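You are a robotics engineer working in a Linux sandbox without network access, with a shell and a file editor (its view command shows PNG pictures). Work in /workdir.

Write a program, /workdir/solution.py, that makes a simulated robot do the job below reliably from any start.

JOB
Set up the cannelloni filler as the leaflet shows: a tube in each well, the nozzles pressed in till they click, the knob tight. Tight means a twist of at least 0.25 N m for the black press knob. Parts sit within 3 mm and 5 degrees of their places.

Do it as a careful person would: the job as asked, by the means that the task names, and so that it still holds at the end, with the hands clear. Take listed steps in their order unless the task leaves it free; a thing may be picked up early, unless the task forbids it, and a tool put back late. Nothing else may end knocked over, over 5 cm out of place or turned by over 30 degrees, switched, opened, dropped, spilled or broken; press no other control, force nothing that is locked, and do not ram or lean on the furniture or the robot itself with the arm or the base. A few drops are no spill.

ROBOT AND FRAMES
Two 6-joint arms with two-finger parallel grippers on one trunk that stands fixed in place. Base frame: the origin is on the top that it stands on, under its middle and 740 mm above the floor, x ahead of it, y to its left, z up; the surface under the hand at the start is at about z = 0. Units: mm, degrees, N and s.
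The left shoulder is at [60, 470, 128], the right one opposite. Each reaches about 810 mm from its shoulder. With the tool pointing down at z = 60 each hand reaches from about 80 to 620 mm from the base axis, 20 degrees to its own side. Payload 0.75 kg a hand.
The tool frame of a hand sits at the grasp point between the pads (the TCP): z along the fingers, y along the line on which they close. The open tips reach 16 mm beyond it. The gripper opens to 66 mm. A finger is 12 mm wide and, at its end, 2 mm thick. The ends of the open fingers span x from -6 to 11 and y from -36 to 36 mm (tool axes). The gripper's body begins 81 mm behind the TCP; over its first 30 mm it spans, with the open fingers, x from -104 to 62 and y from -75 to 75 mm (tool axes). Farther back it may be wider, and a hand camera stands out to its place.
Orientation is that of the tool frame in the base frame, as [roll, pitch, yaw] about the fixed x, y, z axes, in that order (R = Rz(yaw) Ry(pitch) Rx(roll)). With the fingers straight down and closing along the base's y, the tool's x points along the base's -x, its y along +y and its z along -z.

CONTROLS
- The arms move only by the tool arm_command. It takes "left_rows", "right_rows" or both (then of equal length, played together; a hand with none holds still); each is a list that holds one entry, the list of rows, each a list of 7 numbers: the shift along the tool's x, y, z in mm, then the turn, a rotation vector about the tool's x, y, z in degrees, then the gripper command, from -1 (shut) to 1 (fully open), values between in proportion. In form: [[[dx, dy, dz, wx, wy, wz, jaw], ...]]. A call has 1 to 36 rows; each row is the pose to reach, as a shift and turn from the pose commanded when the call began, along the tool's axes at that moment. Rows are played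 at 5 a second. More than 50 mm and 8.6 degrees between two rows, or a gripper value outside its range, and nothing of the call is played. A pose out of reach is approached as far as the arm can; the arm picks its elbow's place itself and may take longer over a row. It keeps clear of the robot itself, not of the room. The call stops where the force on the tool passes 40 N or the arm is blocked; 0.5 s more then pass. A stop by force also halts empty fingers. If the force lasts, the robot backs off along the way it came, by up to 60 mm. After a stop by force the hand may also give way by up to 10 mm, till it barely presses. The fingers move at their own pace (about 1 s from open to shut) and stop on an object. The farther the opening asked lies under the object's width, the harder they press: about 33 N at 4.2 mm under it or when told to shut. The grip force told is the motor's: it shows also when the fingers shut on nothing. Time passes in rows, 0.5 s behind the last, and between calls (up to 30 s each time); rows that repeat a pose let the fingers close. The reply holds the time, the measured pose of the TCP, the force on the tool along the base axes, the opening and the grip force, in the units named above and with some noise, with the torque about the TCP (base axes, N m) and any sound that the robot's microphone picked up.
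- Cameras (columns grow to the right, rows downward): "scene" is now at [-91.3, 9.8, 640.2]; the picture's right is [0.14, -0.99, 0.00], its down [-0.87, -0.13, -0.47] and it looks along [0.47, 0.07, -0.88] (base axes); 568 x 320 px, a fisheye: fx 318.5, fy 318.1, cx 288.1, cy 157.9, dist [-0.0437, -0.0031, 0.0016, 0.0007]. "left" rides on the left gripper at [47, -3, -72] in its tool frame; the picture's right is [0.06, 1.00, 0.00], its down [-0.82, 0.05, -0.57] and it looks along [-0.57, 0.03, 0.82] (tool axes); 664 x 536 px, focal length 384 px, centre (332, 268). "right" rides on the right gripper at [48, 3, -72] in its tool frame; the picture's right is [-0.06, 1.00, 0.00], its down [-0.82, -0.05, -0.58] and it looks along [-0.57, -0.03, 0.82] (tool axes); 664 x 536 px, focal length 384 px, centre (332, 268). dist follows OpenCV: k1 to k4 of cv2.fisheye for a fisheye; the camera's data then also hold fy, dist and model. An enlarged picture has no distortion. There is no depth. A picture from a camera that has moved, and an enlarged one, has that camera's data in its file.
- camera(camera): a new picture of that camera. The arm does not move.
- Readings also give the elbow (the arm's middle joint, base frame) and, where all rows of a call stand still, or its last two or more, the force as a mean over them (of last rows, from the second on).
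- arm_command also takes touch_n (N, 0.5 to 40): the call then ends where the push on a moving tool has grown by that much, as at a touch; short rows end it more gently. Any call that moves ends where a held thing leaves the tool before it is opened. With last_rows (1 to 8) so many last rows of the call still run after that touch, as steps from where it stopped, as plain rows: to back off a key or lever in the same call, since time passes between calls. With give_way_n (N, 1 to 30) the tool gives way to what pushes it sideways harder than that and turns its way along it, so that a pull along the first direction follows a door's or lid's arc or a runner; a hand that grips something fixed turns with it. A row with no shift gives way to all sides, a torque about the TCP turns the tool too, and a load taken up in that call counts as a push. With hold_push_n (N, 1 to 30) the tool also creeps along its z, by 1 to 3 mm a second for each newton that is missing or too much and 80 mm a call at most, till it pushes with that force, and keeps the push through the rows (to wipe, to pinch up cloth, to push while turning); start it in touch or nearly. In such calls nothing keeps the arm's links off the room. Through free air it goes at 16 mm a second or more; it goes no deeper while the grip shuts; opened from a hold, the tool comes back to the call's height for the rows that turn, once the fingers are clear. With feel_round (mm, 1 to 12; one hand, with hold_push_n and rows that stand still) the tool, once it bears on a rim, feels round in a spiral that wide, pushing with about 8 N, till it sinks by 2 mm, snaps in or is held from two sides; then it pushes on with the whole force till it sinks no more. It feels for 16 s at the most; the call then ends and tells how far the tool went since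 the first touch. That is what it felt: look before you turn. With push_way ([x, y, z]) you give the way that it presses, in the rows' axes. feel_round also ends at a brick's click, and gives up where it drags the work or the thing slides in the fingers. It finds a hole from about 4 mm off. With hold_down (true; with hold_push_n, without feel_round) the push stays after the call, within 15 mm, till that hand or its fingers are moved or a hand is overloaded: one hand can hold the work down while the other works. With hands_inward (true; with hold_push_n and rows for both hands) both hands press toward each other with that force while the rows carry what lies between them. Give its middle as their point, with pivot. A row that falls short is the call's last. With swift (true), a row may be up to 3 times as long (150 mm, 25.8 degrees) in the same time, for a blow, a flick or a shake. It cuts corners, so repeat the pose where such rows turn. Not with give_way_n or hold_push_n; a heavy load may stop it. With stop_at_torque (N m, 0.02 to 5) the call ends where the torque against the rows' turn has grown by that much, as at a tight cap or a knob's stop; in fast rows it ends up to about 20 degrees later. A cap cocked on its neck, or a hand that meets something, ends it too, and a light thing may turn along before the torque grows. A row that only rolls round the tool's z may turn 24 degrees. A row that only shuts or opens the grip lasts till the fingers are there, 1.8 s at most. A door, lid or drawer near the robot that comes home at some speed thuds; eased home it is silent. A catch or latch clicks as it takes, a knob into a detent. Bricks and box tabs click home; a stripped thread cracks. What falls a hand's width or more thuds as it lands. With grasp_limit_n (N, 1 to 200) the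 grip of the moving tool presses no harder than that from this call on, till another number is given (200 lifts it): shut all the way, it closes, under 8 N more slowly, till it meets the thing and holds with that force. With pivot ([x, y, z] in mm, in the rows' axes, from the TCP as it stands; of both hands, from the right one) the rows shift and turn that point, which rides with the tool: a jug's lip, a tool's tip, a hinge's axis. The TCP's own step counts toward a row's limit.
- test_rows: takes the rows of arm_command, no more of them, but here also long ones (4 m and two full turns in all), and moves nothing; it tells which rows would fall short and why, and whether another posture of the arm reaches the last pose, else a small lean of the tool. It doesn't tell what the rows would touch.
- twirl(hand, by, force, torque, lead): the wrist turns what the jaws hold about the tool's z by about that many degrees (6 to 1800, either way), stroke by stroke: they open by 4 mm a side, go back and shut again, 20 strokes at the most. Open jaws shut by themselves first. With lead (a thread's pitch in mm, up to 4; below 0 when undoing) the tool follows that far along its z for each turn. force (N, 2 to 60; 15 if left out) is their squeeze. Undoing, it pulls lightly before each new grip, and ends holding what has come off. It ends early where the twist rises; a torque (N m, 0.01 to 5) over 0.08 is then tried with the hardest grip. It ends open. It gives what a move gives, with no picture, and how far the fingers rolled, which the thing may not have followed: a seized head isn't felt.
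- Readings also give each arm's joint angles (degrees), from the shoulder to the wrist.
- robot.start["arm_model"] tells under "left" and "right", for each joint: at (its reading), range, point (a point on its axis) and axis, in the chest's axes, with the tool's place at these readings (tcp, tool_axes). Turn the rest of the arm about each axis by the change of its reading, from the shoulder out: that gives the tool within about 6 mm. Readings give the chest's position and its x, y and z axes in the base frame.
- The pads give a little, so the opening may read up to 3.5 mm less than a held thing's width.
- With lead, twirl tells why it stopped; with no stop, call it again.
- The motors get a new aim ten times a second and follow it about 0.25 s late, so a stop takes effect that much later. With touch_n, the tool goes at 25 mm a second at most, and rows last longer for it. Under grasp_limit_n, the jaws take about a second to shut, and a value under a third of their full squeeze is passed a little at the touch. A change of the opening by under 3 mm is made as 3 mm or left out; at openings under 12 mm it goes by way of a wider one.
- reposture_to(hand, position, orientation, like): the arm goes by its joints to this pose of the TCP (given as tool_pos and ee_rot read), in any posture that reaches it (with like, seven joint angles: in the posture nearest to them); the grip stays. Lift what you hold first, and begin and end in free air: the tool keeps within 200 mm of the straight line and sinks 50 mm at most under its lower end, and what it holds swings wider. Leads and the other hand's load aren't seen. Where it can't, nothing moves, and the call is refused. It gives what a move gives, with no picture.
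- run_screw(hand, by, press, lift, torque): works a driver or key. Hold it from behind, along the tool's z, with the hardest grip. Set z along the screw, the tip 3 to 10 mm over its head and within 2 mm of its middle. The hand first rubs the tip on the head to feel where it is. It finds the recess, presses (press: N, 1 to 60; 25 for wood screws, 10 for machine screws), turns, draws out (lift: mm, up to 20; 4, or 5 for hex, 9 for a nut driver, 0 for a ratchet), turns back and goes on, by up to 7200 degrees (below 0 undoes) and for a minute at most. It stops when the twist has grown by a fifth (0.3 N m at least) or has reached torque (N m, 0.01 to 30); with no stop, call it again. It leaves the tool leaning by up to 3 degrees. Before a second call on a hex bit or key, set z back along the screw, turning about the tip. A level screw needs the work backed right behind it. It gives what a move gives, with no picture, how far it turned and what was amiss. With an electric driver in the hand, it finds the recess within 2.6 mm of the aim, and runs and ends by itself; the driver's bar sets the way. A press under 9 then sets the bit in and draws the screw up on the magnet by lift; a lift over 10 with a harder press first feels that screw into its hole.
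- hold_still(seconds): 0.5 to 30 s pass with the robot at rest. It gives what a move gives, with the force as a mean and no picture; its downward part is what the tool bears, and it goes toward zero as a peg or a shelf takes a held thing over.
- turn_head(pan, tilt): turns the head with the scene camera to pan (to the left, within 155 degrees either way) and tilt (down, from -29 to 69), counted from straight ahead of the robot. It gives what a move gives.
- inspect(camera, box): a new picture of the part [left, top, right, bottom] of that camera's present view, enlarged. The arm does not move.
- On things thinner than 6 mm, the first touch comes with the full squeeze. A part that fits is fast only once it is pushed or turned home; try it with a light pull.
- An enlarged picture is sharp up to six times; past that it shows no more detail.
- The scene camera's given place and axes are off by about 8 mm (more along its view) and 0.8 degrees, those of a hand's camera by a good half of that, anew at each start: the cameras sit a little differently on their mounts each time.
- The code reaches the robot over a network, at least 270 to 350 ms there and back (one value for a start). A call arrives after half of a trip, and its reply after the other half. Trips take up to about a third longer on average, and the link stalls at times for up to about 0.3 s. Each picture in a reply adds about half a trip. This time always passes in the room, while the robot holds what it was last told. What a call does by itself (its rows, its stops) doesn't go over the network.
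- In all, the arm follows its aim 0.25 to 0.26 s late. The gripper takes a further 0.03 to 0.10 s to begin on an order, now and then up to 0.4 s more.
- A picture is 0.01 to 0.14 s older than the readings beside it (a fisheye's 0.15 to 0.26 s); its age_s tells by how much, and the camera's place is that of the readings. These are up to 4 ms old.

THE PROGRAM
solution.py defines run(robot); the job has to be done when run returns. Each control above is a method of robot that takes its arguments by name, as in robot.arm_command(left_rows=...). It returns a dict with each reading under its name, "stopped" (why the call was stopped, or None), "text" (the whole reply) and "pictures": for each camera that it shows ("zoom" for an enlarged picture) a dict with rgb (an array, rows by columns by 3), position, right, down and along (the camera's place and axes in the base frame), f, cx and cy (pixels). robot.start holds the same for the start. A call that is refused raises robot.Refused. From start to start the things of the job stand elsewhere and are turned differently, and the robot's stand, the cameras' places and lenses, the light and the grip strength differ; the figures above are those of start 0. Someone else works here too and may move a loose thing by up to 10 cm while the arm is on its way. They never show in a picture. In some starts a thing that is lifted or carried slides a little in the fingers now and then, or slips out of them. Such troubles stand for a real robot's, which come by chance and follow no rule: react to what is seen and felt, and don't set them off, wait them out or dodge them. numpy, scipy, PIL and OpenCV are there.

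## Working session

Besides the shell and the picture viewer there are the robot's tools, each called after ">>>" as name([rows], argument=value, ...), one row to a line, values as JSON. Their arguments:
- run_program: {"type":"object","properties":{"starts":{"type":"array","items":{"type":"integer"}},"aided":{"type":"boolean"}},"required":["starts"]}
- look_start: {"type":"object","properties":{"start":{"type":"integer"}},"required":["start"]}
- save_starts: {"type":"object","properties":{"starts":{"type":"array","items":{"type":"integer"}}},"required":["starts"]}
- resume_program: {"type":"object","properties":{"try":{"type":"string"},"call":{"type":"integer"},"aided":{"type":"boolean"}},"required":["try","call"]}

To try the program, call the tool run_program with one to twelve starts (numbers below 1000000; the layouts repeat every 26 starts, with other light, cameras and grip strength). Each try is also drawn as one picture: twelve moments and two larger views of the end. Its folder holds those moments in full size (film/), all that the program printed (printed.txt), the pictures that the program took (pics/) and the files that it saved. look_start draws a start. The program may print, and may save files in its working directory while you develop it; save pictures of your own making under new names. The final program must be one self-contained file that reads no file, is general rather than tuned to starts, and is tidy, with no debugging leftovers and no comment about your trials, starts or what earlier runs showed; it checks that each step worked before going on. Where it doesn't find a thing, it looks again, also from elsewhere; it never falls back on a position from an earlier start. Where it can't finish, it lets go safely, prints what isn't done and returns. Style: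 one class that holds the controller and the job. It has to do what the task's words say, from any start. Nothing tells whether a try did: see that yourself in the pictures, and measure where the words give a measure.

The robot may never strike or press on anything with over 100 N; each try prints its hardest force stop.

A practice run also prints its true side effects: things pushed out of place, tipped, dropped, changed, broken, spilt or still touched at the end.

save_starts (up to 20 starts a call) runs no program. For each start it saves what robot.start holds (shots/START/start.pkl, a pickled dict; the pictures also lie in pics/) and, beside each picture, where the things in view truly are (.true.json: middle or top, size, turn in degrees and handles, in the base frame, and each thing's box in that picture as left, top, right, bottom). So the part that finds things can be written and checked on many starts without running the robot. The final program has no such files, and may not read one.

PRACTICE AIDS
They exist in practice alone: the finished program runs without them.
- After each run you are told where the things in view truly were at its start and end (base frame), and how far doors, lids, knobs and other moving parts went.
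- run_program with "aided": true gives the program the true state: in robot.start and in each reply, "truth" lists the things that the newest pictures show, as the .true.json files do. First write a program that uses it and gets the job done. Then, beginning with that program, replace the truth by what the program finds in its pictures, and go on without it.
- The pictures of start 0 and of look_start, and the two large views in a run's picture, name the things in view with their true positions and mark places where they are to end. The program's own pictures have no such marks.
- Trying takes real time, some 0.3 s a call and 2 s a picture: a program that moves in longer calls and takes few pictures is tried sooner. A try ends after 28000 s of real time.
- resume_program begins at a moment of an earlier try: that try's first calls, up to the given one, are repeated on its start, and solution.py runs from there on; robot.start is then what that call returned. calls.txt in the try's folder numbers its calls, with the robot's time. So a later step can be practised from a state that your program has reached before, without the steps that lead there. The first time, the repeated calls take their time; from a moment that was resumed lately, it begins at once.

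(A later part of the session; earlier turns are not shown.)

View /workdir/runs/036_start24/film.png

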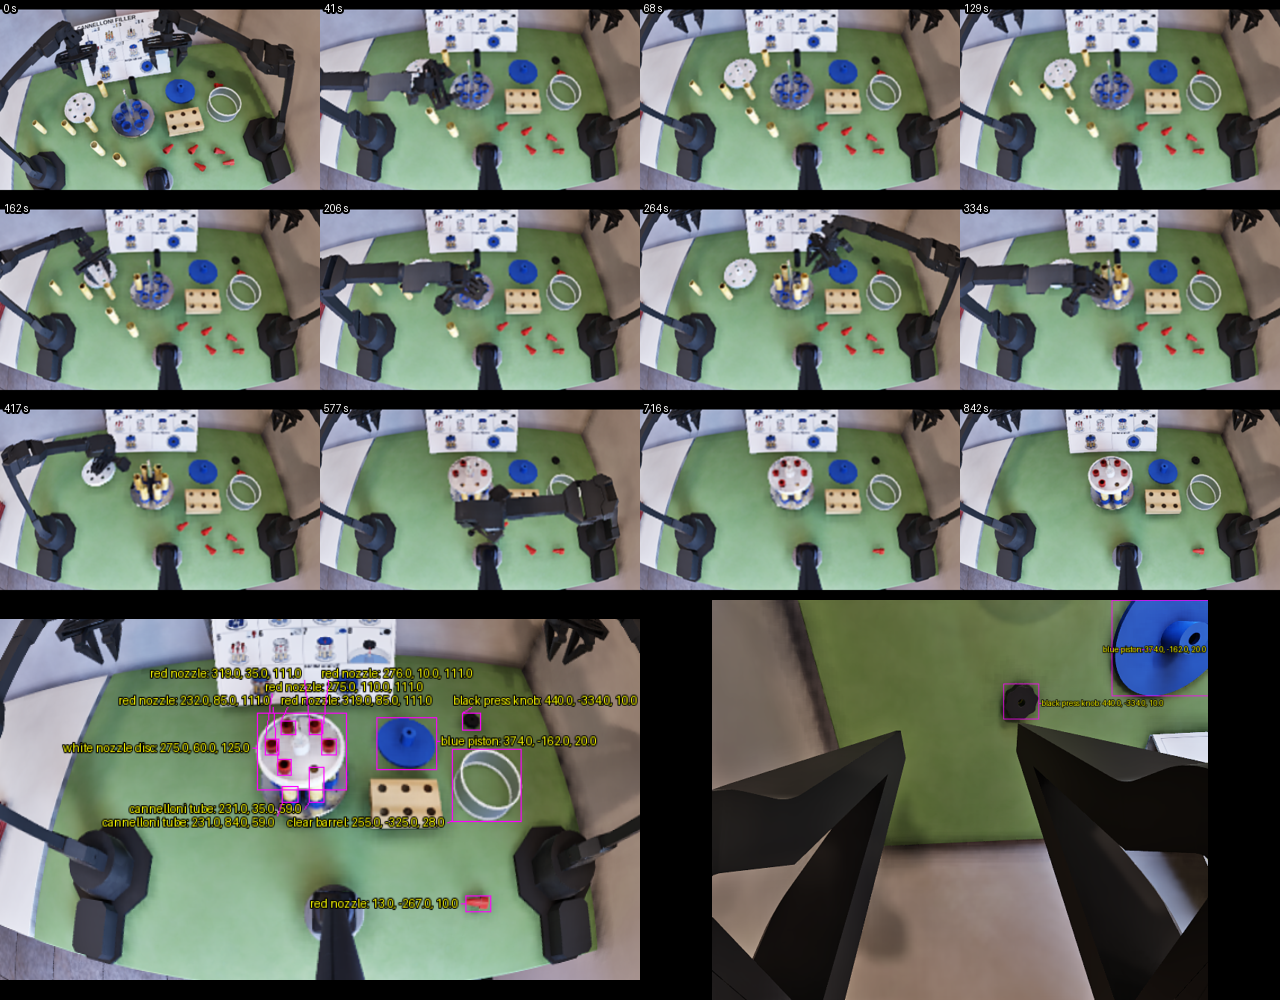

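View /workdir/runs/036_start17/film.png

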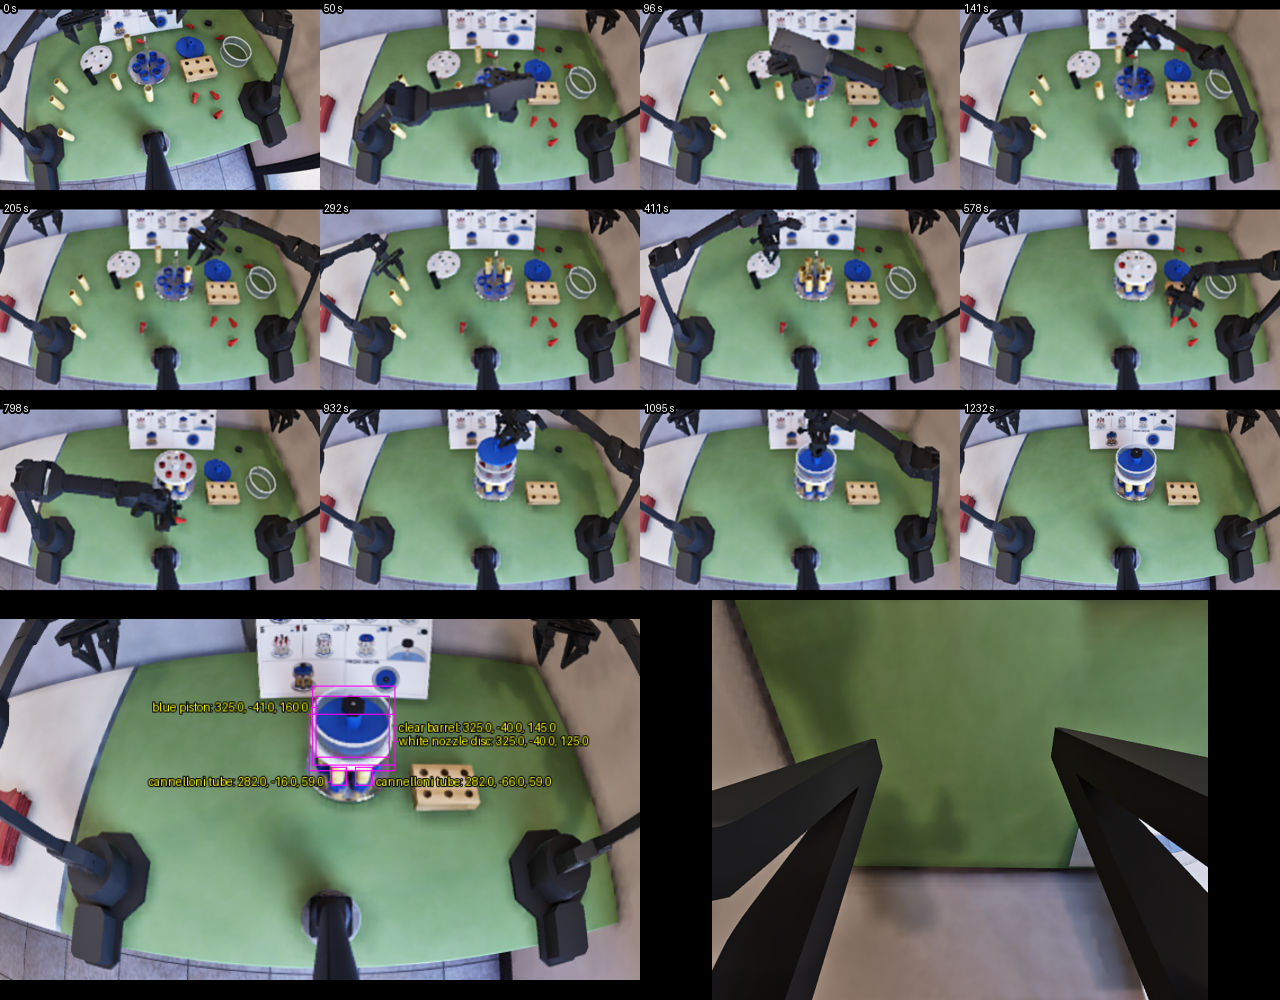

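```bash
cd /workdir && cat src/1_geometry.py | sed -n 18,311p
```

```text
# ---- Poses. All of these also take stacks of their arguments.

def shift(x=0.0, y=0.0, z=0.0):
    offset = np.stack(np.broadcast_arrays(x, y, z), -1)
    pose = np.tile(np.eye(4), offset.shape[:-1] + (1, 1))
    pose[..., :3, 3] = offset
    return pose


def turn(axis, angle):
    angle = np.radians(np.asarray(angle, float))
    pose = np.tile(np.eye(4), angle.shape + (1, 1))
    i, j = (axis + 1) % 3, (axis + 2) % 3
    pose[..., i, i] = pose[..., j, j] = np.cos(angle)
    pose[..., j, i], pose[..., i, j] = np.sin(angle), -np.sin(angle)
    return pose


def inverse(pose):
    return np.linalg.inv(pose)


def twist(vector):
    """The pose given by a shift and a rotation vector."""
    vector = np.array(vector, float)
    pose = shift(vector[..., 0], vector[..., 1], vector[..., 2])
    pose[..., :3, :3] = Rotation.from_rotvec(vector[..., 3:], degrees=True).as_matrix()
    return pose


def untwist(pose):
    rotation = Rotation.from_matrix(pose[..., :3, :3]).as_rotvec(degrees=True)
    return np.concatenate([pose[..., :3, 3], rotation], -1)


def apply(pose, points):
    moved = np.atleast_2d(points) @ pose[..., :3, :3].swapaxes(-1, -2) + pose[..., None, :3, 3]
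    return moved if np.ndim(points) > 1 else moved[..., 0, :]


def tilt_of(pose):
    return np.degrees(np.arccos(np.clip(pose[..., 2, 2], -1, 1)))


# ---- The arms.

SIDE = {'left': -1.0, 'right': 1.0}
UPPER_ARM, FOREARM, HAND = np.array([59.6, 0.0, 300.0]), 300.0, 199.65
STRAIGHT = np.degrees(np.arctan2(UPPER_ARM[X], UPPER_ARM[Z]))  # the elbow's angle when the arm is stretched
JOINT_RANGE = np.array([[-100, 100], [-60, 68], [20, 165], [-110, 110], [15, 122], [-171, 171]], float)
CAMERA_MOUNT = {'left': twist([47.2, -2.3, -70.5, -28.15, -26.45, 83.65]),
                'right': twist([47.1, 3.7, -71.8, -26.9, -28.55, 90.2])}
PAD = np.array([2.5, 0.0, 12.0])  # where the fingers touch what they hold, in the tool frame
AXLE = PAD * [0, 0, 1]  # the same place, on the axis of the wrist's last joint
FULL_OPENING = 66.0


def shoulder(hand):
    return np.array([60.0, -470.0 * SIDE[hand], 128.0])


def links(hand, q):
    """Poses of the upper arm, the forearm, the wrist and the tool at the joint angles q."""
    side = SIDE[hand]
    upper = shift(*shoulder(hand)) @ turn(Z, side * q[..., 0]) @ turn(Y, q[..., 1])
    fore = upper @ shift(*UPPER_ARM) @ turn(Y, q[..., 2])
    wrist = fore @ shift(z=FOREARM) @ turn(Z, side * q[..., 3]) @ turn(Y, q[..., 4])
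    return upper, fore, wrist, wrist @ turn(Z, side * q[..., 5]) @ shift(z=HAND)


def forward(hand, q):
    return links(hand, q)[3]


def backward(hand, tool, least=0.0):
    """Joint angles for a pose of the tool. Out of reach, the arm points at it with the elbow at its least angle."""
    side, length = SIDE[hand], norm(UPPER_ARM)
    w = tool[..., :3, 3] - HAND * tool[..., :3, 2] - shoulder(hand)
    yaw = np.degrees(np.arctan2(w[..., 1], w[..., 0]))
    bend = np.arccos(np.clip(((w * w).sum(-1) - length ** 2 - FOREARM ** 2) / (2 * length * FOREARM), -1, 1))
    bend = np.maximum(bend, np.radians(least - STRAIGHT))
    pitch = np.arctan2(np.hypot(w[..., 0], w[..., 1]), w[..., 2]) \
        - np.arctan2(FOREARM * np.sin(bend), length + FOREARM * np.cos(bend))
    q2, q3 = np.degrees(pitch) - STRAIGHT, np.degrees(bend) + STRAIGHT
    m = (turn(Z, yaw) @ turn(Y, q2 + q3)).swapaxes(-1, -2) @ tool
    q4 = np.degrees(np.arctan2(m[..., 1, 2], m[..., 0, 2]))
    q6 = np.degrees(np.arctan2(m[..., 2, 1], -m[..., 2, 0]))
    return np.stack([side * yaw, q2, q3, side * q4, tilt_of(m), side * q6], -1)


def joint_margin(q):
    return np.minimum(q - JOINT_RANGE[:, 0], JOINT_RANGE[:, 1] - q).min(-1)


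def gravity_load(hand, q):
    """The torque (N m) that the arm's own weight puts on each joint."""
    def energy(q):
        upper, fore, wrist, _ = links(hand, q)
        return 9.81e-3 * (0.8 * apply(upper, 0.6 * UPPER_ARM) + 0.7 * apply(fore, [0, 0, 150])
                          + 0.8 * apply(wrist, [0, 0, 90]))[..., Z]
    q = q[..., None, :]
    return (energy(q - 0.5 * np.eye(6)) - energy(q + 0.5 * np.eye(6))) / np.radians(1)


# ---- Shapes. Each has edges for the cameras, and solids that hide things and can be hit.

def circle(r, z, x=0.0, y=0.0, lobe=0.0):
    count = int(np.clip(2 * r, 24, 96)) if not lobe else 64
    a = (np.arange(count) + 0.5) * 2 * np.pi / count
    radius, slope = r + lobe * np.cos(8 * a), -8 * lobe * np.sin(8 * a)
    out, round_ = np.c_[np.cos(a), np.sin(a), 0 * a], np.c_[-np.sin(a), np.cos(a), 0 * a]
    return np.c_[[x, y, z] + radius[:, None] * out, round_ + (slope / radius)[:, None] * out]


def line(a, b, count):
    a, b = np.array(a, float), np.array(b, float)
    t = (np.arange(count)[:, None] + 0.5) / count
    return np.c_[a + t * (b - a), np.tile((b - a) / norm(b - a), (count, 1))]


def loop(corners, count):
    return np.vstack([line(a, b, count) for a, b in zip(corners, np.roll(corners, -1, 0))])


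def six(r):
    return [(r * np.cos(k * np.pi / 3), r * np.sin(k * np.pi / 3)) for k in range(6)]


def box(x0, x1, y0, y1, z0, z1):
    return np.array([(x, y, z) for z in (z0, z1) for x, y in ((x0, y0), (x1, y0), (x1, y1), (x0, y1))], float)


def make_shape(edges=(), cones=(), solids=(), hulls=(), **traits):
    """cones: (x, y, z0, r0, z1, r1); solids: rings (x, y, r_in, r_out, z0, z1); hulls: their corners."""
    skin = [np.array(corners, float) for corners in hulls]
    for x, y, _, r, z0, z1 in solids:
        heights = np.linspace(z0, z1, 2 + int((z1 - z0) / 20))
        skin += [circle(r, z, x, y)[::3, :3] for z in heights]
    skin = np.vstack(skin)
    middle = (skin.min(0) + skin.max(0)) / 2
    traits = {'middle': np.array([0, 0, middle[Z]]), 'colour': None, 'clear': False, 'reversible': False, **traits}
    return Record(edges=np.vstack([np.zeros((0, 6)), *edges]), cones=cones, skin=skin, centre=middle,
                  radius=norm(skin - middle, axis=1).max(), solids=np.array(solids, float).reshape(-1, 6),
                  hulls=[np.unique(ConvexHull(c).equations.round(6), axis=0) for c in hulls], **traits)


def pipe(r_in, r_out, height, **traits):
    return make_shape([circle(r, z) for r in (r_in, r_out) for z in (0, height)],
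                      [(0, 0, 0, r_out, height, r_out)], [(0, 0, r_in, r_out, 0, height)], reversible=True, lean=90, **traits)


def distance(shape, points):
    """How far the points, given in the shape's frame, lie outside it."""
    x, y, r_in, r_out, z0, z1 = shape.solids.T[:, :, None]
    r = np.hypot(points[:, X] - x, points[:, Y] - y)
    across = np.maximum(r - r_out, np.where(r_in > 0, r_in - r, -r_out))
    along = np.maximum(z0 - points[:, Z], points[:, Z] - z1)
    gaps = np.where((across > 0) & (along > 0), np.hypot(across, along), np.maximum(across, along))
    return np.vstack([gaps] + [(points @ h[:, :3].T + h[:, 3]).max(1) for h in shape.hulls]).min(0)


def hides(shape, points, eye, grow):
    """Which of the points the shape, grown a little, hides from the eye (all in its frame)."""
    ray = eye - points
    ray[abs(ray) < 1e-6] = 1e-6
    x, y, r_in, r_out, z0, z1 = shape.solids.T[:, :, None]
    a, b = (z0 - grow - points[:, Z]) / ray[:, Z], (z1 + grow - points[:, Z]) / ray[:, Z]
    t0, t1 = np.maximum(np.minimum(a, b), 0), np.minimum(np.maximum(a, b), 1)
    dx, dy = points[:, X] - x, points[:, Y] - y
    nearest = np.clip(-(dx * ray[:, X] + dy * ray[:, Y]) / (ray[:, X] ** 2 + ray[:, Y] ** 2), t0, t1)
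    r0, r1, r_min = (np.hypot(dx + t * ray[:, X], dy + t * ray[:, Y]) for t in (t0, t1, nearest))
    hidden = ((t1 > t0) & (r_min < r_out + grow) & (np.maximum(r0, r1) > r_in - grow)).any(0)
    for planes in shape.hulls:
        speed = ray @ planes[:, :3].T
        t = (grow - planes[:, 3] - points @ planes[:, :3].T) / np.where(abs(speed) < 1e-9, 1e-9, speed)
        hidden |= np.where(speed < 0, t, 0).max(1).clip(0) < np.where(speed >= 0, t, 1).min(1).clip(None, 1)
    return hidden


FINGER_TIP = np.array([(x, y, 17) for x in (-3, 7.5) for y in (0, 2.5)]
                      + [(x, y, -20) for x in (-16, 15) for y in (3.6, 18)])
FINGER_ROOT = np.vstack([FINGER_TIP[4:], [(x, y, z) for x, z in ((-33, -45), (27, -40), (-33, -70), (25, -70))
                                          for y in (5, 26)]])


def fingers(opening):
    edges, hulls = [], []
    for side in (-1, 1):
        def put(points):
            return (np.array(points) + [0, opening / 2, 0]) * [1, side, 1]
        edges += [line(*put([(7.15, 1.63, 17.93), (14.89, 17.82, -20)]), 24),
                  line(*put([(1.84, -0.1, 16.9), (-1.81, -0.13, 16.88)]), 6),
                  line(*put([(-2.79, -0.02, 15.77), (-15.79, 3.62, -20)]), 24)]
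        hulls += [put(FINGER_TIP), put(FINGER_ROOT)]
    return make_shape(edges, hulls=hulls)


WELL_CIRCLE, WELL_TOP, ROD_TOP = 50.0, 30.0, 199.0


def nozzle_disc(filled=(), rim=True, **traits):
    """The disc with nozzles in the holes of these numbers. Behind the barrel its rim doesn't show."""
    edges = [circle(16, 30), loop([(x, y, 30) for x, y in six(8.3)], 4)] + rim * [circle(78, 0), circle(78, 15), circle(72, 15)]
    solids = [(0, 0, 7.2, 78, 0, 8), (0, 0, 72, 78, 0, 15), (0, 0, 7.2, 16, 0, 30)]
    for number, (x, y) in enumerate(six(WELL_CIRCLE)):
        edges += [circle(12, 22, x, y), circle(8.3, 23, x, y)] if number in filled else [circle(8.35, 8, x, y)]
        solids += [(x, y, 8.3, 12, 8, 22.5)] * (number in filled)
    return make_shape(edges, rim * [(0, 0, 0, 78, 15, 78)], solids, **traits)


BLOCK = box(-46, 46, -67.5, 67.5, 0, 35)
SHEET = apply(turn(Y, 30.4), box(0, 4, -211.5, 211.5, 0, 302))

# colour: as the cameras see it. count: how many there are. spin: the turn about its axis after
# which it looks the same (0: any). rests: the ways it can lie on the table, as the axis' tilt and the
# middle's height. lean: the greatest tilt at which it is looked for on other things. marks: points that
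# show its colour. reversible: it is the same with either end up.
SHAPES = {
    'base': make_shape(
        [circle(r, WELL_TOP, x, y) for x, y in six(WELL_CIRCLE) for r in (16.4, 19.6)]
        + [circle(87.9, 14.1), circle(89.75, 11.5), circle(89.75, 1.9)],
        [(x, y, 19, 19.6, WELL_TOP, 19.6) for x, y in six(WELL_CIRCLE)],
        [(x, y, 16.4, 19.6, 14, WELL_TOP) for x, y in six(WELL_CIRCLE)]
        + [(0, 0, 0, 89.75, 1.9, 11.5), (0, 0, 0, 87.9, 1.9, 14.1), (0, 0, 0, 8, 14, 149), (0, 0, 0, 5, 149, ROD_TOP)],
        colour='blue', count=1, spin=60, rests=[(0, 20)], middle=np.array([0, 0, 20.0]),
        marks=np.array([(x, y, 26) for x, y in six(33) + six(67)])),
    'leaflet': make_shape(
        [line(SHEET[0], SHEET[3], 60), line(SHEET[0], SHEET[4], 60), line(SHEET[3], SHEET[7], 60)],
        hulls=[np.vstack([SHEET, SHEET * [1, 1, 0]])], colour='pale', count=1, spin=360, rests=[(0, 0)],
        middle=np.zeros(3), marks=apply(turn(Y, 30.4), [(0, y, 20) for y in range(-195, 200, 30)])),
    'block': make_shape(
        [loop(BLOCK[4:], 16), loop(BLOCK[:4], 10)] + [circle(8.7, 35, x, y)[::2] for x in (-25, 25) for y in (-45.5, 0, 45.5)],
        hulls=[BLOCK], colour='pale', count=1, spin=180, rests=[(0, 17.5)],
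        marks=np.array([(x, y, 35) for x in (-40, 0, 40) for y in (-60, -23, 23, 60)])),
    'disc': nozzle_disc(colour='pale', count=1, spin=60, rests=[(0, 15)], lean=45,
                        marks=np.array([(x, y, 8) for x, y in six(30) + six(68)])),
    'piston': make_shape(
        [circle(66, 0), circle(66, 8), circle(15, 40), circle(5.6, 40)], [(0, 0, 0, 66, 8, 66), (0, 0, 10, 15, 40, 15)],
        [(0, 0, 5.6, 66, 0, 8), (0, 0, 5.6, 15, 0, 40)], colour='blue', count=1, spin=0, rests=[(0, 20)], lean=45,
        marks=np.array([(x, y, 8) for x, y in six(25) + six(58)])),
    'barrel': make_shape(
        [circle(r, z) for r, z in ((66.8, 55), (71, 55), (71, 0))], [], [(0, 0, 66.8, 71, 0, 55)],
        colour='pale', count=1, spin=0, rests=[(0, 27.5), (90, 71)], lean=60, clear=True, reversible=True,
        marks=circle(69, 54)[::6, :3]),
    'tube': pipe(11.55, 14, 90, colour='pale', count=6, spin=0, rests=[(0, 45), (90, 14)],
                 marks=np.array([(x, y, z) for x, y in six(7)[::2] for z in (8, 30, 50, 70)])),
    'sleeve': pipe(8.7, 14, 96, colour='black', count=1, spin=0, rests=[(0, 48), (90, 14)],
                   marks=np.array([(x, y, z) for x, y in six(7)[::2] for z in (8, 35, 60, 88)])),
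    'nozzle': make_shape(
        [circle(5.5, 0), circle(4.05, 0), circle(6, 28), circle(12, 28), circle(12, 42), circle(8.3, 43)],
        [(0, 0, 0, 5.5, 18, 8.2), (0, 0, 18, 8.2, 28, 8.2), (0, 0, 28, 12, 42, 12)],
        [(0, 0, 4.5, 5.5, 0, 9), (0, 0, 5.2, 6.8, 9, 18), (0, 0, 6, 8.2, 18, 28), (0, 0, 8.3, 12, 28, 42.5)],
        colour='red', count=6, spin=0, rests=[(77, 10.3), (180, 21.5), (0, 21.5)], lean=180,
        middle=np.array([0, 0, 21.5]),
        marks=np.array([(x, y, z) for r, z in ((2, 4), (4, 14), (5, 24), (9, 36)) for x, y in six(r)[::2]])),
    'knob': make_shape(
        [circle(19.7, 19, lobe=-1.1), circle(19.7, 5.3, lobe=-1.1), circle(4.7, 19), circle(10, 0), circle(4.7, 0)], [],
        [(0, 0, 4.7, 19.5, 5.3, 19), (0, 0, 4.7, 10, 0, 5.3)],
        colour='black', count=1, spin=45, rests=[(0, 9.5), (180, 9.5), (90, 19.2)], lean=180,
        marks=np.array([(x, y, z) for x, y in six(13) for z in (8, 16)])),
}
ARM_BASE = make_shape(solids=[(0, 0, 0, 75, 0, 160), (0, 0, 0, 108, 0, 22)], hulls=[box(-220, 0, -60, 60, 0, 70)])
SHOULDER_ZONE = make_shape(solids=[(0, 0, 0, 102, 75, 215)])  # the robot keeps its hands out of it
ARM_LINKS = [make_shape(hulls=[box(*size)]) for size in
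             ((-35, 75, -38, 38, -30, 335), (-35, 35, -35, 35, -30, 335), (-45, 45, -45, 45, 0, 70), (-130, 65, -80, 80, -135, 18))]
HEAD_POLE = make_shape(solids=[(0, 0, 0, 52, 0, 70)],
                       hulls=[np.vstack([box(-25, 25, -22, 22, 0, 1), box(-150, -85, -22, 22, 540, 541)])])


def stuffed(*size):
    """Balls (x, y, z, radius) that fill a box, with its corners."""
    corners = box(*size)
    r = np.ptp(corners, axis=0).min() / 2
    axes = [np.linspace(a + r, b - r, 1 + int(np.ceil((b - a - 2 * r) / (1.3 * r)))) for a, b in zip(size[::2], size[1::2])]
    centres = np.stack(np.meshgrid(*axes), -1).reshape(-1, 3)
    return np.vstack([np.c_[centres, np.full(len(centres), r)], np.c_[corners, np.zeros(8)]])


def hand_balls(opening):
    """The gripper with its camera and wrist as balls in the tool frame."""
    ends = [np.vstack([end, (end[:2] + end[2:]) / 2]) for end in (FINGER_TIP[:4], FINGER_TIP[4:])]
    tip = np.vstack([ends[0] + t * (ends[1] - ends[0]) for t in (0, 0.15, 0.3, 0.5, 0.75, 1)] + [FINGER_ROOT[4:]])
    finger = np.vstack([np.c_[tip, np.zeros(len(tip))], [(x, 15, z, 11) for x in (-20, -3, 14) for z in (-40, -58)]])
    finger = finger + [0, opening / 2, 0, 0]
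    return np.vstack([finger, finger * [1, -1, 1, 1], stuffed(-35, 27, -78, 78, -105, -72), stuffed(37, 62, -11, 11, -90, -66),
                      stuffed(-104, -35, -25, 25, -125, -81), stuffed(-130, -35, -25, 25, -145, -100),
                      [(-12, 0, z, 42) for z in (-125, -160, -200)]])


def through(waypoints, count):
    """Samples of the straight pieces between waypoints, count to a piece."""
    pieces = [np.linspace(a, b, count + 1)[1:] for a, b in zip(waypoints, waypoints[1:])]
    return np.vstack([waypoints[0], *pieces])
```

```bash
cd /workdir && cat src/4_see.py
```

```text
    # ---- Looking.

    def missing(self, kind):
        return SHAPES[kind].count - sum(thing.kind == kind for thing in self.things)

    def without(self, view, *left_out):
        """The view with all known things but these as what may hide something."""
        others = [(thing.shape, thing.pose) for thing in self.things if not any(thing is out for out in left_out)]
        return Record(**{**vars(view), 'blockers': view.blockers + others})

    def hand_view(self, arm):
        picture = self.robot.camera(camera=arm.hand)['pictures'][arm.hand]
        tool = self.tool(arm)
        if arm.held:
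            arm.held.pose = tool @ inverse(arm.grip)
        others = [other for other in self.arms if other is not arm]
        return make_view(picture, tool @ arm.mount, [(fingers(self.width(arm)), tool)] + self.robot_parts(others))

    def head_views(self):
        """The whole table in three enlarged pictures of the head camera, with both arms out of the way."""
        for arm in self.arms:
            self.park(arm)
        if abs(np.array(self.reply['head pan, tilt']) - [0, self.head_tilt]).max() > 1:
            self.reply = self.robot.turn_head(pan=0, tilt=self.head_tilt)
        views = []
        for left in (30, 154, 278):
            picture = self.robot.inspect(camera='scene', box=[left, 30, left + 260, 290])['pictures']['zoom']
            pose = shift(*picture['position'])
            pose[:3, :3] = np.c_[picture['right'], picture['down'], picture['along']]
            views.append(make_view(picture, self.head_error @ pose, self.robot_parts(self.arms)))
        return views

    def collides(self, shape, pose):
        """Whether a thing at the pose would stick in a wall or in another thing; off the table, in one of its kind."""
        skin = apply(pose, shape.skin)
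        if skin[:, X].max() > self.table[1] + 15 or skin[:, Y].min() < self.table[2] - 15:
            return True
        others = [(thing.shape, thing.pose) for thing in self.things if thing.shape is shape or at_rest(shape, pose)]
        for other, where in others + self.robot_parts([]):
            between = inverse(where) @ pose
            if norm(apply(between, shape.centre) - other.centre) < shape.radius + other.radius:
                inner, outer = (s.centre + 0.75 * (s.skin - s.centre) for s in (shape, other))
                if min(distance(other, apply(between, inner)).min(), distance(shape, apply(inverse(between), outer)).min()) < -0.5:
                    return True
                if norm(apply(between, shape.middle) - other.middle) < 18:
                    return True
        return False

    def on_table(self, view, kind, area):
        """Fits of a kind of thing as it is set out; a lost part may lie in any way, and has to show more plainly."""
        shape, lost = SHAPES[kind], kind in self.lost
        view.colours = {**view.colours, shape.colour: unexplained(view, shape)}
        if kind == 'leaflet':
            fits = [locate(view, shape, pose, about_middle(shape, pose), [7, 7, 3, 0.3, 0.3, 1.5], tries=1200)
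                    for pose in sightings(view, shape, table_poses(view, shape, shape.rests, area, np.arange(-9, 10, 3)))]
        else:
            fits = [refine(view, shape, pose, about_middle(shape, pose), [4, 4, 0.5, 0.2, 0.2, 10], reaches=(5, 4, 3, 3, 2, 2))
                    for pose in sightings(view, shape, table_poses(view, shape, shape.rests[:None if lost else 1], area))]
        for fit in fits:
            fit.quality = quality(view, shape, fit)
            fit.quality += 0.25 * (lost and fit.share > 0.7 and stands_free(view, shape, fit.pose))
            fit.sure = fit.quality > 0.55 or not lost
        return fits

    def seated(self, view, kind):
        """Fits of a lost part that has dropped into one of its places. As these are few, less quality will do."""
        anchor, slots = self.slots(kind)
        fits = [locate(view, SHAPES[kind], seat, seat, [1.5, 1.5, 3, 1.5, 1.5, 8], blur=1.5, tries=1200) for seat in anchor.pose @ slots]
        for fit in fits:
            fit.quality, fit.sure = quality(view, SHAPES[kind], fit) + 0.15, True
        return [fit for fit in fits if fit.share > 0.66]

    def perched(self, view, kind):
        """Fits of a lost part that lies on other things, near where it was lost."""
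        shape = SHAPES[kind]
        view.colours = {**view.colours, shape.colour: unexplained(view, shape, twins=True)}
        poses = sightings(view, shape, perched_poses(view, shape, self.supports(), area_round(self.lost[kind], 180)))
        fits = [locate(view, shape, pose, about_middle(shape, pose), [3, 3, 4, 4, 4, 10], blur=1.5, tries=1200) for pose in poses]
        for fit in fits:
            fit.quality, fit.sure = quality(view, shape, fit) - 0.05, False
        return [fit for fit in fits if fit.share > 0.66]

    def supports(self):
        return [(thing.shape, thing.pose) for thing in self.things if thing.kind != 'leaflet']

    def discover(self, views, kinds, area=None, witnesses=()):
        """Adds the missing things of these kinds that the views show. Doubtful ones have to show in a witness, too."""
        for kind in filter(self.missing, kinds):
            shape, fits = SHAPES[kind], []
            for view in views:
                fits += self.on_table(self.without(view), kind, self.table if area is None else area)
                if kind in self.lost and kind == self.to_do()[0]:
                    fits += self.seated(self.without(view), kind)
                if kind in self.lost and witnesses:
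                    fits += self.perched(self.without(view), kind)
            for fit in sorted(fits, key=lambda fit: -fit.quality):
                thing, middle = Record(kind=kind, shape=shape, pose=fit.pose, placed=False), apply(fit.pose, shape.middle)
                mirage = len(views) > 1 and any(kind == what and norm(middle - where) < 20 for what, where in self.mirages)
                if fit.quality < convincing(shape) or not self.missing(kind) or mirage or self.collides(shape, fit.pose):
                    continue
                if fit.sure or self.borne_out([view for view in witnesses if self.shown(view, thing) > 0.4], thing):
                    self.things.append(thing)
                else:
                    self.hunches.append(middle)

    def borne_out(self, views, thing):
        fits = (self.refit(view, thing, 3) for view in views)
        return any(fit.quality > convincing(thing.shape) and norm(fit.change[:2]) < 10 for fit in fits)

    def measure_table(self, views):
        """Takes the table's extent from its colour."""
        spots = grid([-60, 1000, -900, 900], 10).reshape(180, -1, 3)
        green = np.any([has_colour(view, 'green', spots) for view in views], 0)
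        xs, ys = spots[0, green.sum(0) > 15, X], spots[green.sum(1) > 15, 0, Y]
        if len(xs) > 40 and len(ys) > 60:
            self.table = np.array([xs.min(), xs.max(), ys.min(), ys.max()])

    def refit(self, view, thing, spread):
        """Fits a loose thing, about spread mm from where it is thought to be."""
        view = self.without(view, thing)
        rise, lean = (1.5, 0.4) if at_rest(thing.shape, thing.pose) else (spread, spread)
        fit = locate(view, thing.shape, thing.pose, about_middle(thing.shape, thing.pose),
                     [spread, spread, rise, lean, lean, 2 * spread], blur=spread / 3, tries=1200)
        fit.quality = quality(view, thing.shape, fit)
        return fit

    def shown(self, view, thing):
        """The share of a thing that the view should show."""
        return in_sight(self.without(view, thing), apply(thing.pose, thing.shape.marks)).mean()

    def survey(self, views=None):
        """Forgets the loose parts that are no longer where they were, and finds all that the head camera shows."""
        views = views or self.head_views()
        for thing in [thing for kind in STEPS for thing in self.loose(kind)]:
            telling = [view for view in views if self.shown(view, thing) > 0.6]
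            if telling and not self.borne_out(telling, thing):
                self.forget(thing)
        self.hunches = []
        self.discover(views, LARGE_FIRST)
        return views

    def forget(self, thing):
        self.things = [other for other in self.things if other is not thing]
        self.lost[thing.kind] = apply(thing.pose, thing.shape.middle)

    def disbelieve(self, thing):
        """Forgets a part that isn't where it seemed to be; the head camera alone won't do to find it there again."""
        self.forget(thing)
        self.mirages.append((thing.kind, self.lost[thing.kind]))

    def viewpoints(self, arm, point, ranges, gap):
        """Joint angles from which the hand camera has the point in the free upper part of its picture."""
        azimuth, tilt, lean, away = (v.ravel() for v in np.meshgrid(AZIMUTHS[::2], (5, 20, 35), (-20, 0, 20), ranges))
        tools = turn(Z, azimuth) @ turn(Y, 180 + tilt) @ turn(X, lean)
        seen = apply(tools @ arm.mount, [0, 0, 0]) + away[:, None] * ((tools @ arm.mount)[:, :3, :3] @ [0, -0.37, 0.93])
        q = self.solve(arm, shift(*(point - seen).T) @ tools)
        q = q[joint_margin(q - arm.offset) > 4]
        gaps, heights = self.clearance(arm, q, FULL_OPENING)
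        return q[(gaps > gap) & (heights > 115)]

    def doubts(self, views):
        """Spots on the table and on the things, and how much each is worth a look after these views."""
        spots = grid(self.table, 15)
        spots[:, Z] = relief([(thing.shape, thing.pose) for thing in self.things if thing.kind != 'leaflet'],
                             self.table)(spots[:, X], spots[:, Y]).clip(0) + 10
        for shape, pose in [(thing.shape, thing.pose) for thing in self.things] + self.robot_parts([]):
            spots = spots[distance(shape, apply(inverse(pose), spots)) > 8]
        spots = spots[(spots[:, X] > 0) & (np.min([norm(spots - shoulder(hand), axis=1) for hand in SIDE], 0) < 720)]
        doubt = np.where(np.any([in_sight(self.without(view), spots) for view in views], 0), 0.01, 1.0)
        doubt /= 1 + (norm(spots - self.base.pose[:3, 3], axis=1) / 200) ** 2
        for place in [self.lost[kind] for kind in filter(self.missing, self.lost)] + self.hunches[:3]:
            doubt += 0.5 / (1 + (norm((spots - place)[:, :2], axis=1) / 100) ** 4)
        return spots, doubt

    def search(self, views=None):
        """Looks for missing parts: with the head camera, then with the hands where that one can't see."""
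        views = self.survey(views)
        spots, doubt = self.doubts(views)
        for _ in range(14):
            if not any(map(self.missing, STEPS)):
                return
            best = spots[np.argmax([doubt[norm(spots - spot, axis=1) < 70].sum() for spot in spots])]
            options = [(arm, q) for arm in self.arms for q in self.viewpoints(arm, best, (220, 300), 20)]
            arm, q = max(options, key=lambda option: self.prospect(*option, spots, doubt), default=(None, None))
            if arm and self.attempt(self.travel, arm, q, FULL_OPENING):
                view = self.hand_view(arm)
                self.discover([view], LARGE_FIRST, witnesses=views)
                views = views + [view]
                doubt[in_sight(self.without(view), spots)] *= 0.05
            doubt[norm(spots - best, axis=1) < 40] *= 0.2
        self.mirages = []
        for kind in filter(self.missing, STEPS):
            self.lost[kind] = self.base.pose[:3, 3]

    def prospect(self, arm, q, spots, doubt):
        """How much doubt about the spots a picture from these joint angles would settle."""
        tool = self.tool(arm, q)
        view = Record(pose=tool @ arm.mount, f=384, centre=np.array([332, 268]), rgb=np.empty((330, 664, 0)), blockers=[])
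        likely = np.argsort(-doubt)[:120]
        return doubt[likely][in_sight(self.without(view), spots[likely])].sum()

    def loose(self, kind):
        return [thing for thing in self.things if thing.kind == kind and not thing.placed]

    # ---- Calibration.

    def note(self, arm, view, fit, of_base):
        """Keeps a measured pose of the base or of the fingers for the calibration."""
        floor = np.diag(1 / np.square([0.4, 0.4, 0.5, 0.15, 0.15, 0.15]))
        values, vectors = np.linalg.eigh(floor - floor @ np.linalg.solve(floor + fit.information, floor))
        self.evidence.append(Record(arm=arm, reading=self.reading(arm), seen=inverse(view.pose) @ fit.pose, of_base=of_base,
                                    weight=(vectors * np.sqrt(values.clip(0))).T))

    def calibrate(self):
        """Fits the base's place and each arm's joint offsets, stand and camera mount to the evidence."""
        groups = [(arm, [e for e in self.evidence if e.arm is arm]) for arm in self.arms]
        groups = [(arm, group) for arm, group in groups if group]
        prior = np.r_[20, 20, 5, np.tile([1, 0.8, 0.8, 3, 3, 3, 1, 1, 1, 3, 2, 4.3, 0.4, 0.4, 0.4], 2)]
        first = self.first_base

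        def adopt(x):
            self.base.pose = shift(*x[:2]) @ first @ turn(Z, x[2])
            for arm, values in zip(self.arms, x[3:].reshape(2, 15)):
                arm.offset, arm.stand, arm.mount = values[:6], values[6:9], CAMERA_MOUNT[arm.hand] @ twist(values[9:])

        def misfit(x):
            adopt(x)
            errors = []
            for arm, group in groups:
                base = inverse(self.tool(arm, np.array([e.reading for e in group]) + arm.offset)) @ self.base.pose
                wanted = inverse(arm.mount) @ np.where([[[e.of_base]] for e in group], base, np.eye(4))
                gaps = untwist(inverse(np.array([e.seen for e in group])) @ wanted)
                errors.append((np.array([e.weight for e in group]) @ gaps[..., None])[..., 0])
            return np.vstack(errors)

        before = [arm.offset.copy() for arm in self.arms]
        x, trust = np.zeros(33), 1.0
        for _ in range(7 if groups else 0):
            errors = misfit(x)
            slopes = np.array([(trust * (misfit(x + 0.01 * unit) - errors)).ravel() / 0.01 for unit in np.eye(33)])
            x -= np.linalg.solve(slopes @ slopes.T + np.diag(prior ** -2), slopes @ (trust * errors).ravel() + x / prior ** 2)
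            trust = (1 + (norm(misfit(x), axis=1, keepdims=True) / 6) ** 2) ** -0.5
        adopt(x)
        for arm, offset in zip(self.arms, before):
            arm.goal = arm.goal + arm.offset - offset

    def calibrate_arm(self, arm):
        """Looks at the base from several postures; the first pictures also show where the fingers are."""
        options = self.viewpoints(arm, apply(self.base.pose, [0, 0, 20]), (230, 300), 28)
        spread = options * [1, 1, 0.7, 1, 1.3, 0.5]
        chosen = [np.argmin(norm(spread - spread.mean(0), axis=1))]
        while len(chosen) < 10:
            chosen.append(np.argmax(norm(spread[:, None] - spread[chosen], axis=2).min(1)))
        chosen[1:6] = sorted(chosen[1:6], key=lambda i: options[i, 5])
        good, finger_views = 0, 0
        for q in options[chosen]:
            self.travel(arm, q, FULL_OPENING)
            view = self.hand_view(arm)
            fit = locate(self.without(view, self.base), self.base.shape, self.base.pose, view.pose,
                         np.array([9, 9, 9, 3, 3, 5]) * (1 if good < 3 else 0.5), blur=4.0, tries=6000)
            if fit.share > 0.78 and fit.count > 150:
                self.note(arm, view, fit, True)
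                good += 1
            if finger_views < 3:
                view.blockers = []
                fit = locate(view, fingers(self.width(arm)), self.tool(arm), view.pose, [3, 2, 4, 0.4, 0.4, 0.4], blur=0.8)
                if fit.share > 0.75:
                    self.note(arm, view, fit, False)
                    finger_views += 1
            self.calibrate()
            if good == 6:
                return
        if good < 4:
            raise RuntimeError('the %s camera does not make out the base' % arm.hand)

    def prepare(self):
        """Gets the arms out of the way, finds everything on the table and calibrates arms and cameras."""
        for arm in self.arms:
            self.follow(arm, [arm.goal - [0, 18, 0, 0, 0, 0], PARKED], 42.0)
            self.restate_order(arm)
        for tilt, ahead in ((62, 0), (62, 22), (62, -22), (57, 0), (65, 0)):  # the camera's place is least sure along its view
            self.things, self.head_tilt, self.head_error = [], tilt, shift(*apply(turn(Y, tilt), [ahead, 0, 0]))
            views = self.head_views()
            self.measure_table(views)
            self.discover(views, FIXTURES)
            if not any(map(self.missing, FIXTURES)):
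                break
        if self.missing('base'):
            raise RuntimeError("the filler's base is not in sight")
        self.base = self.the('base')
        self.first_base = shift(*self.base.pose[:2, 3]) @ turn(Z, untwist(self.base.pose)[5])
        self.survey(views)
        for arm in self.arms:
            self.calibrate_arm(arm)
        fits = [locate(view, self.base.shape, self.base.pose, view.pose, [8, 8, 12, 0.8, 0.8, 0.8], blur=3.0) for view in views]
        correction = self.base.pose @ inverse(max(fits, key=lambda fit: fit.merit).pose)
        self.head_error = correction @ self.head_error
        for view in views:
            view.pose = correction @ view.pose
        self.things, self.lost = [self.base], {}
        self.measure_table(views)
        self.discover(views, FIXTURES)
        self.search(views)
        self.ready = True
```

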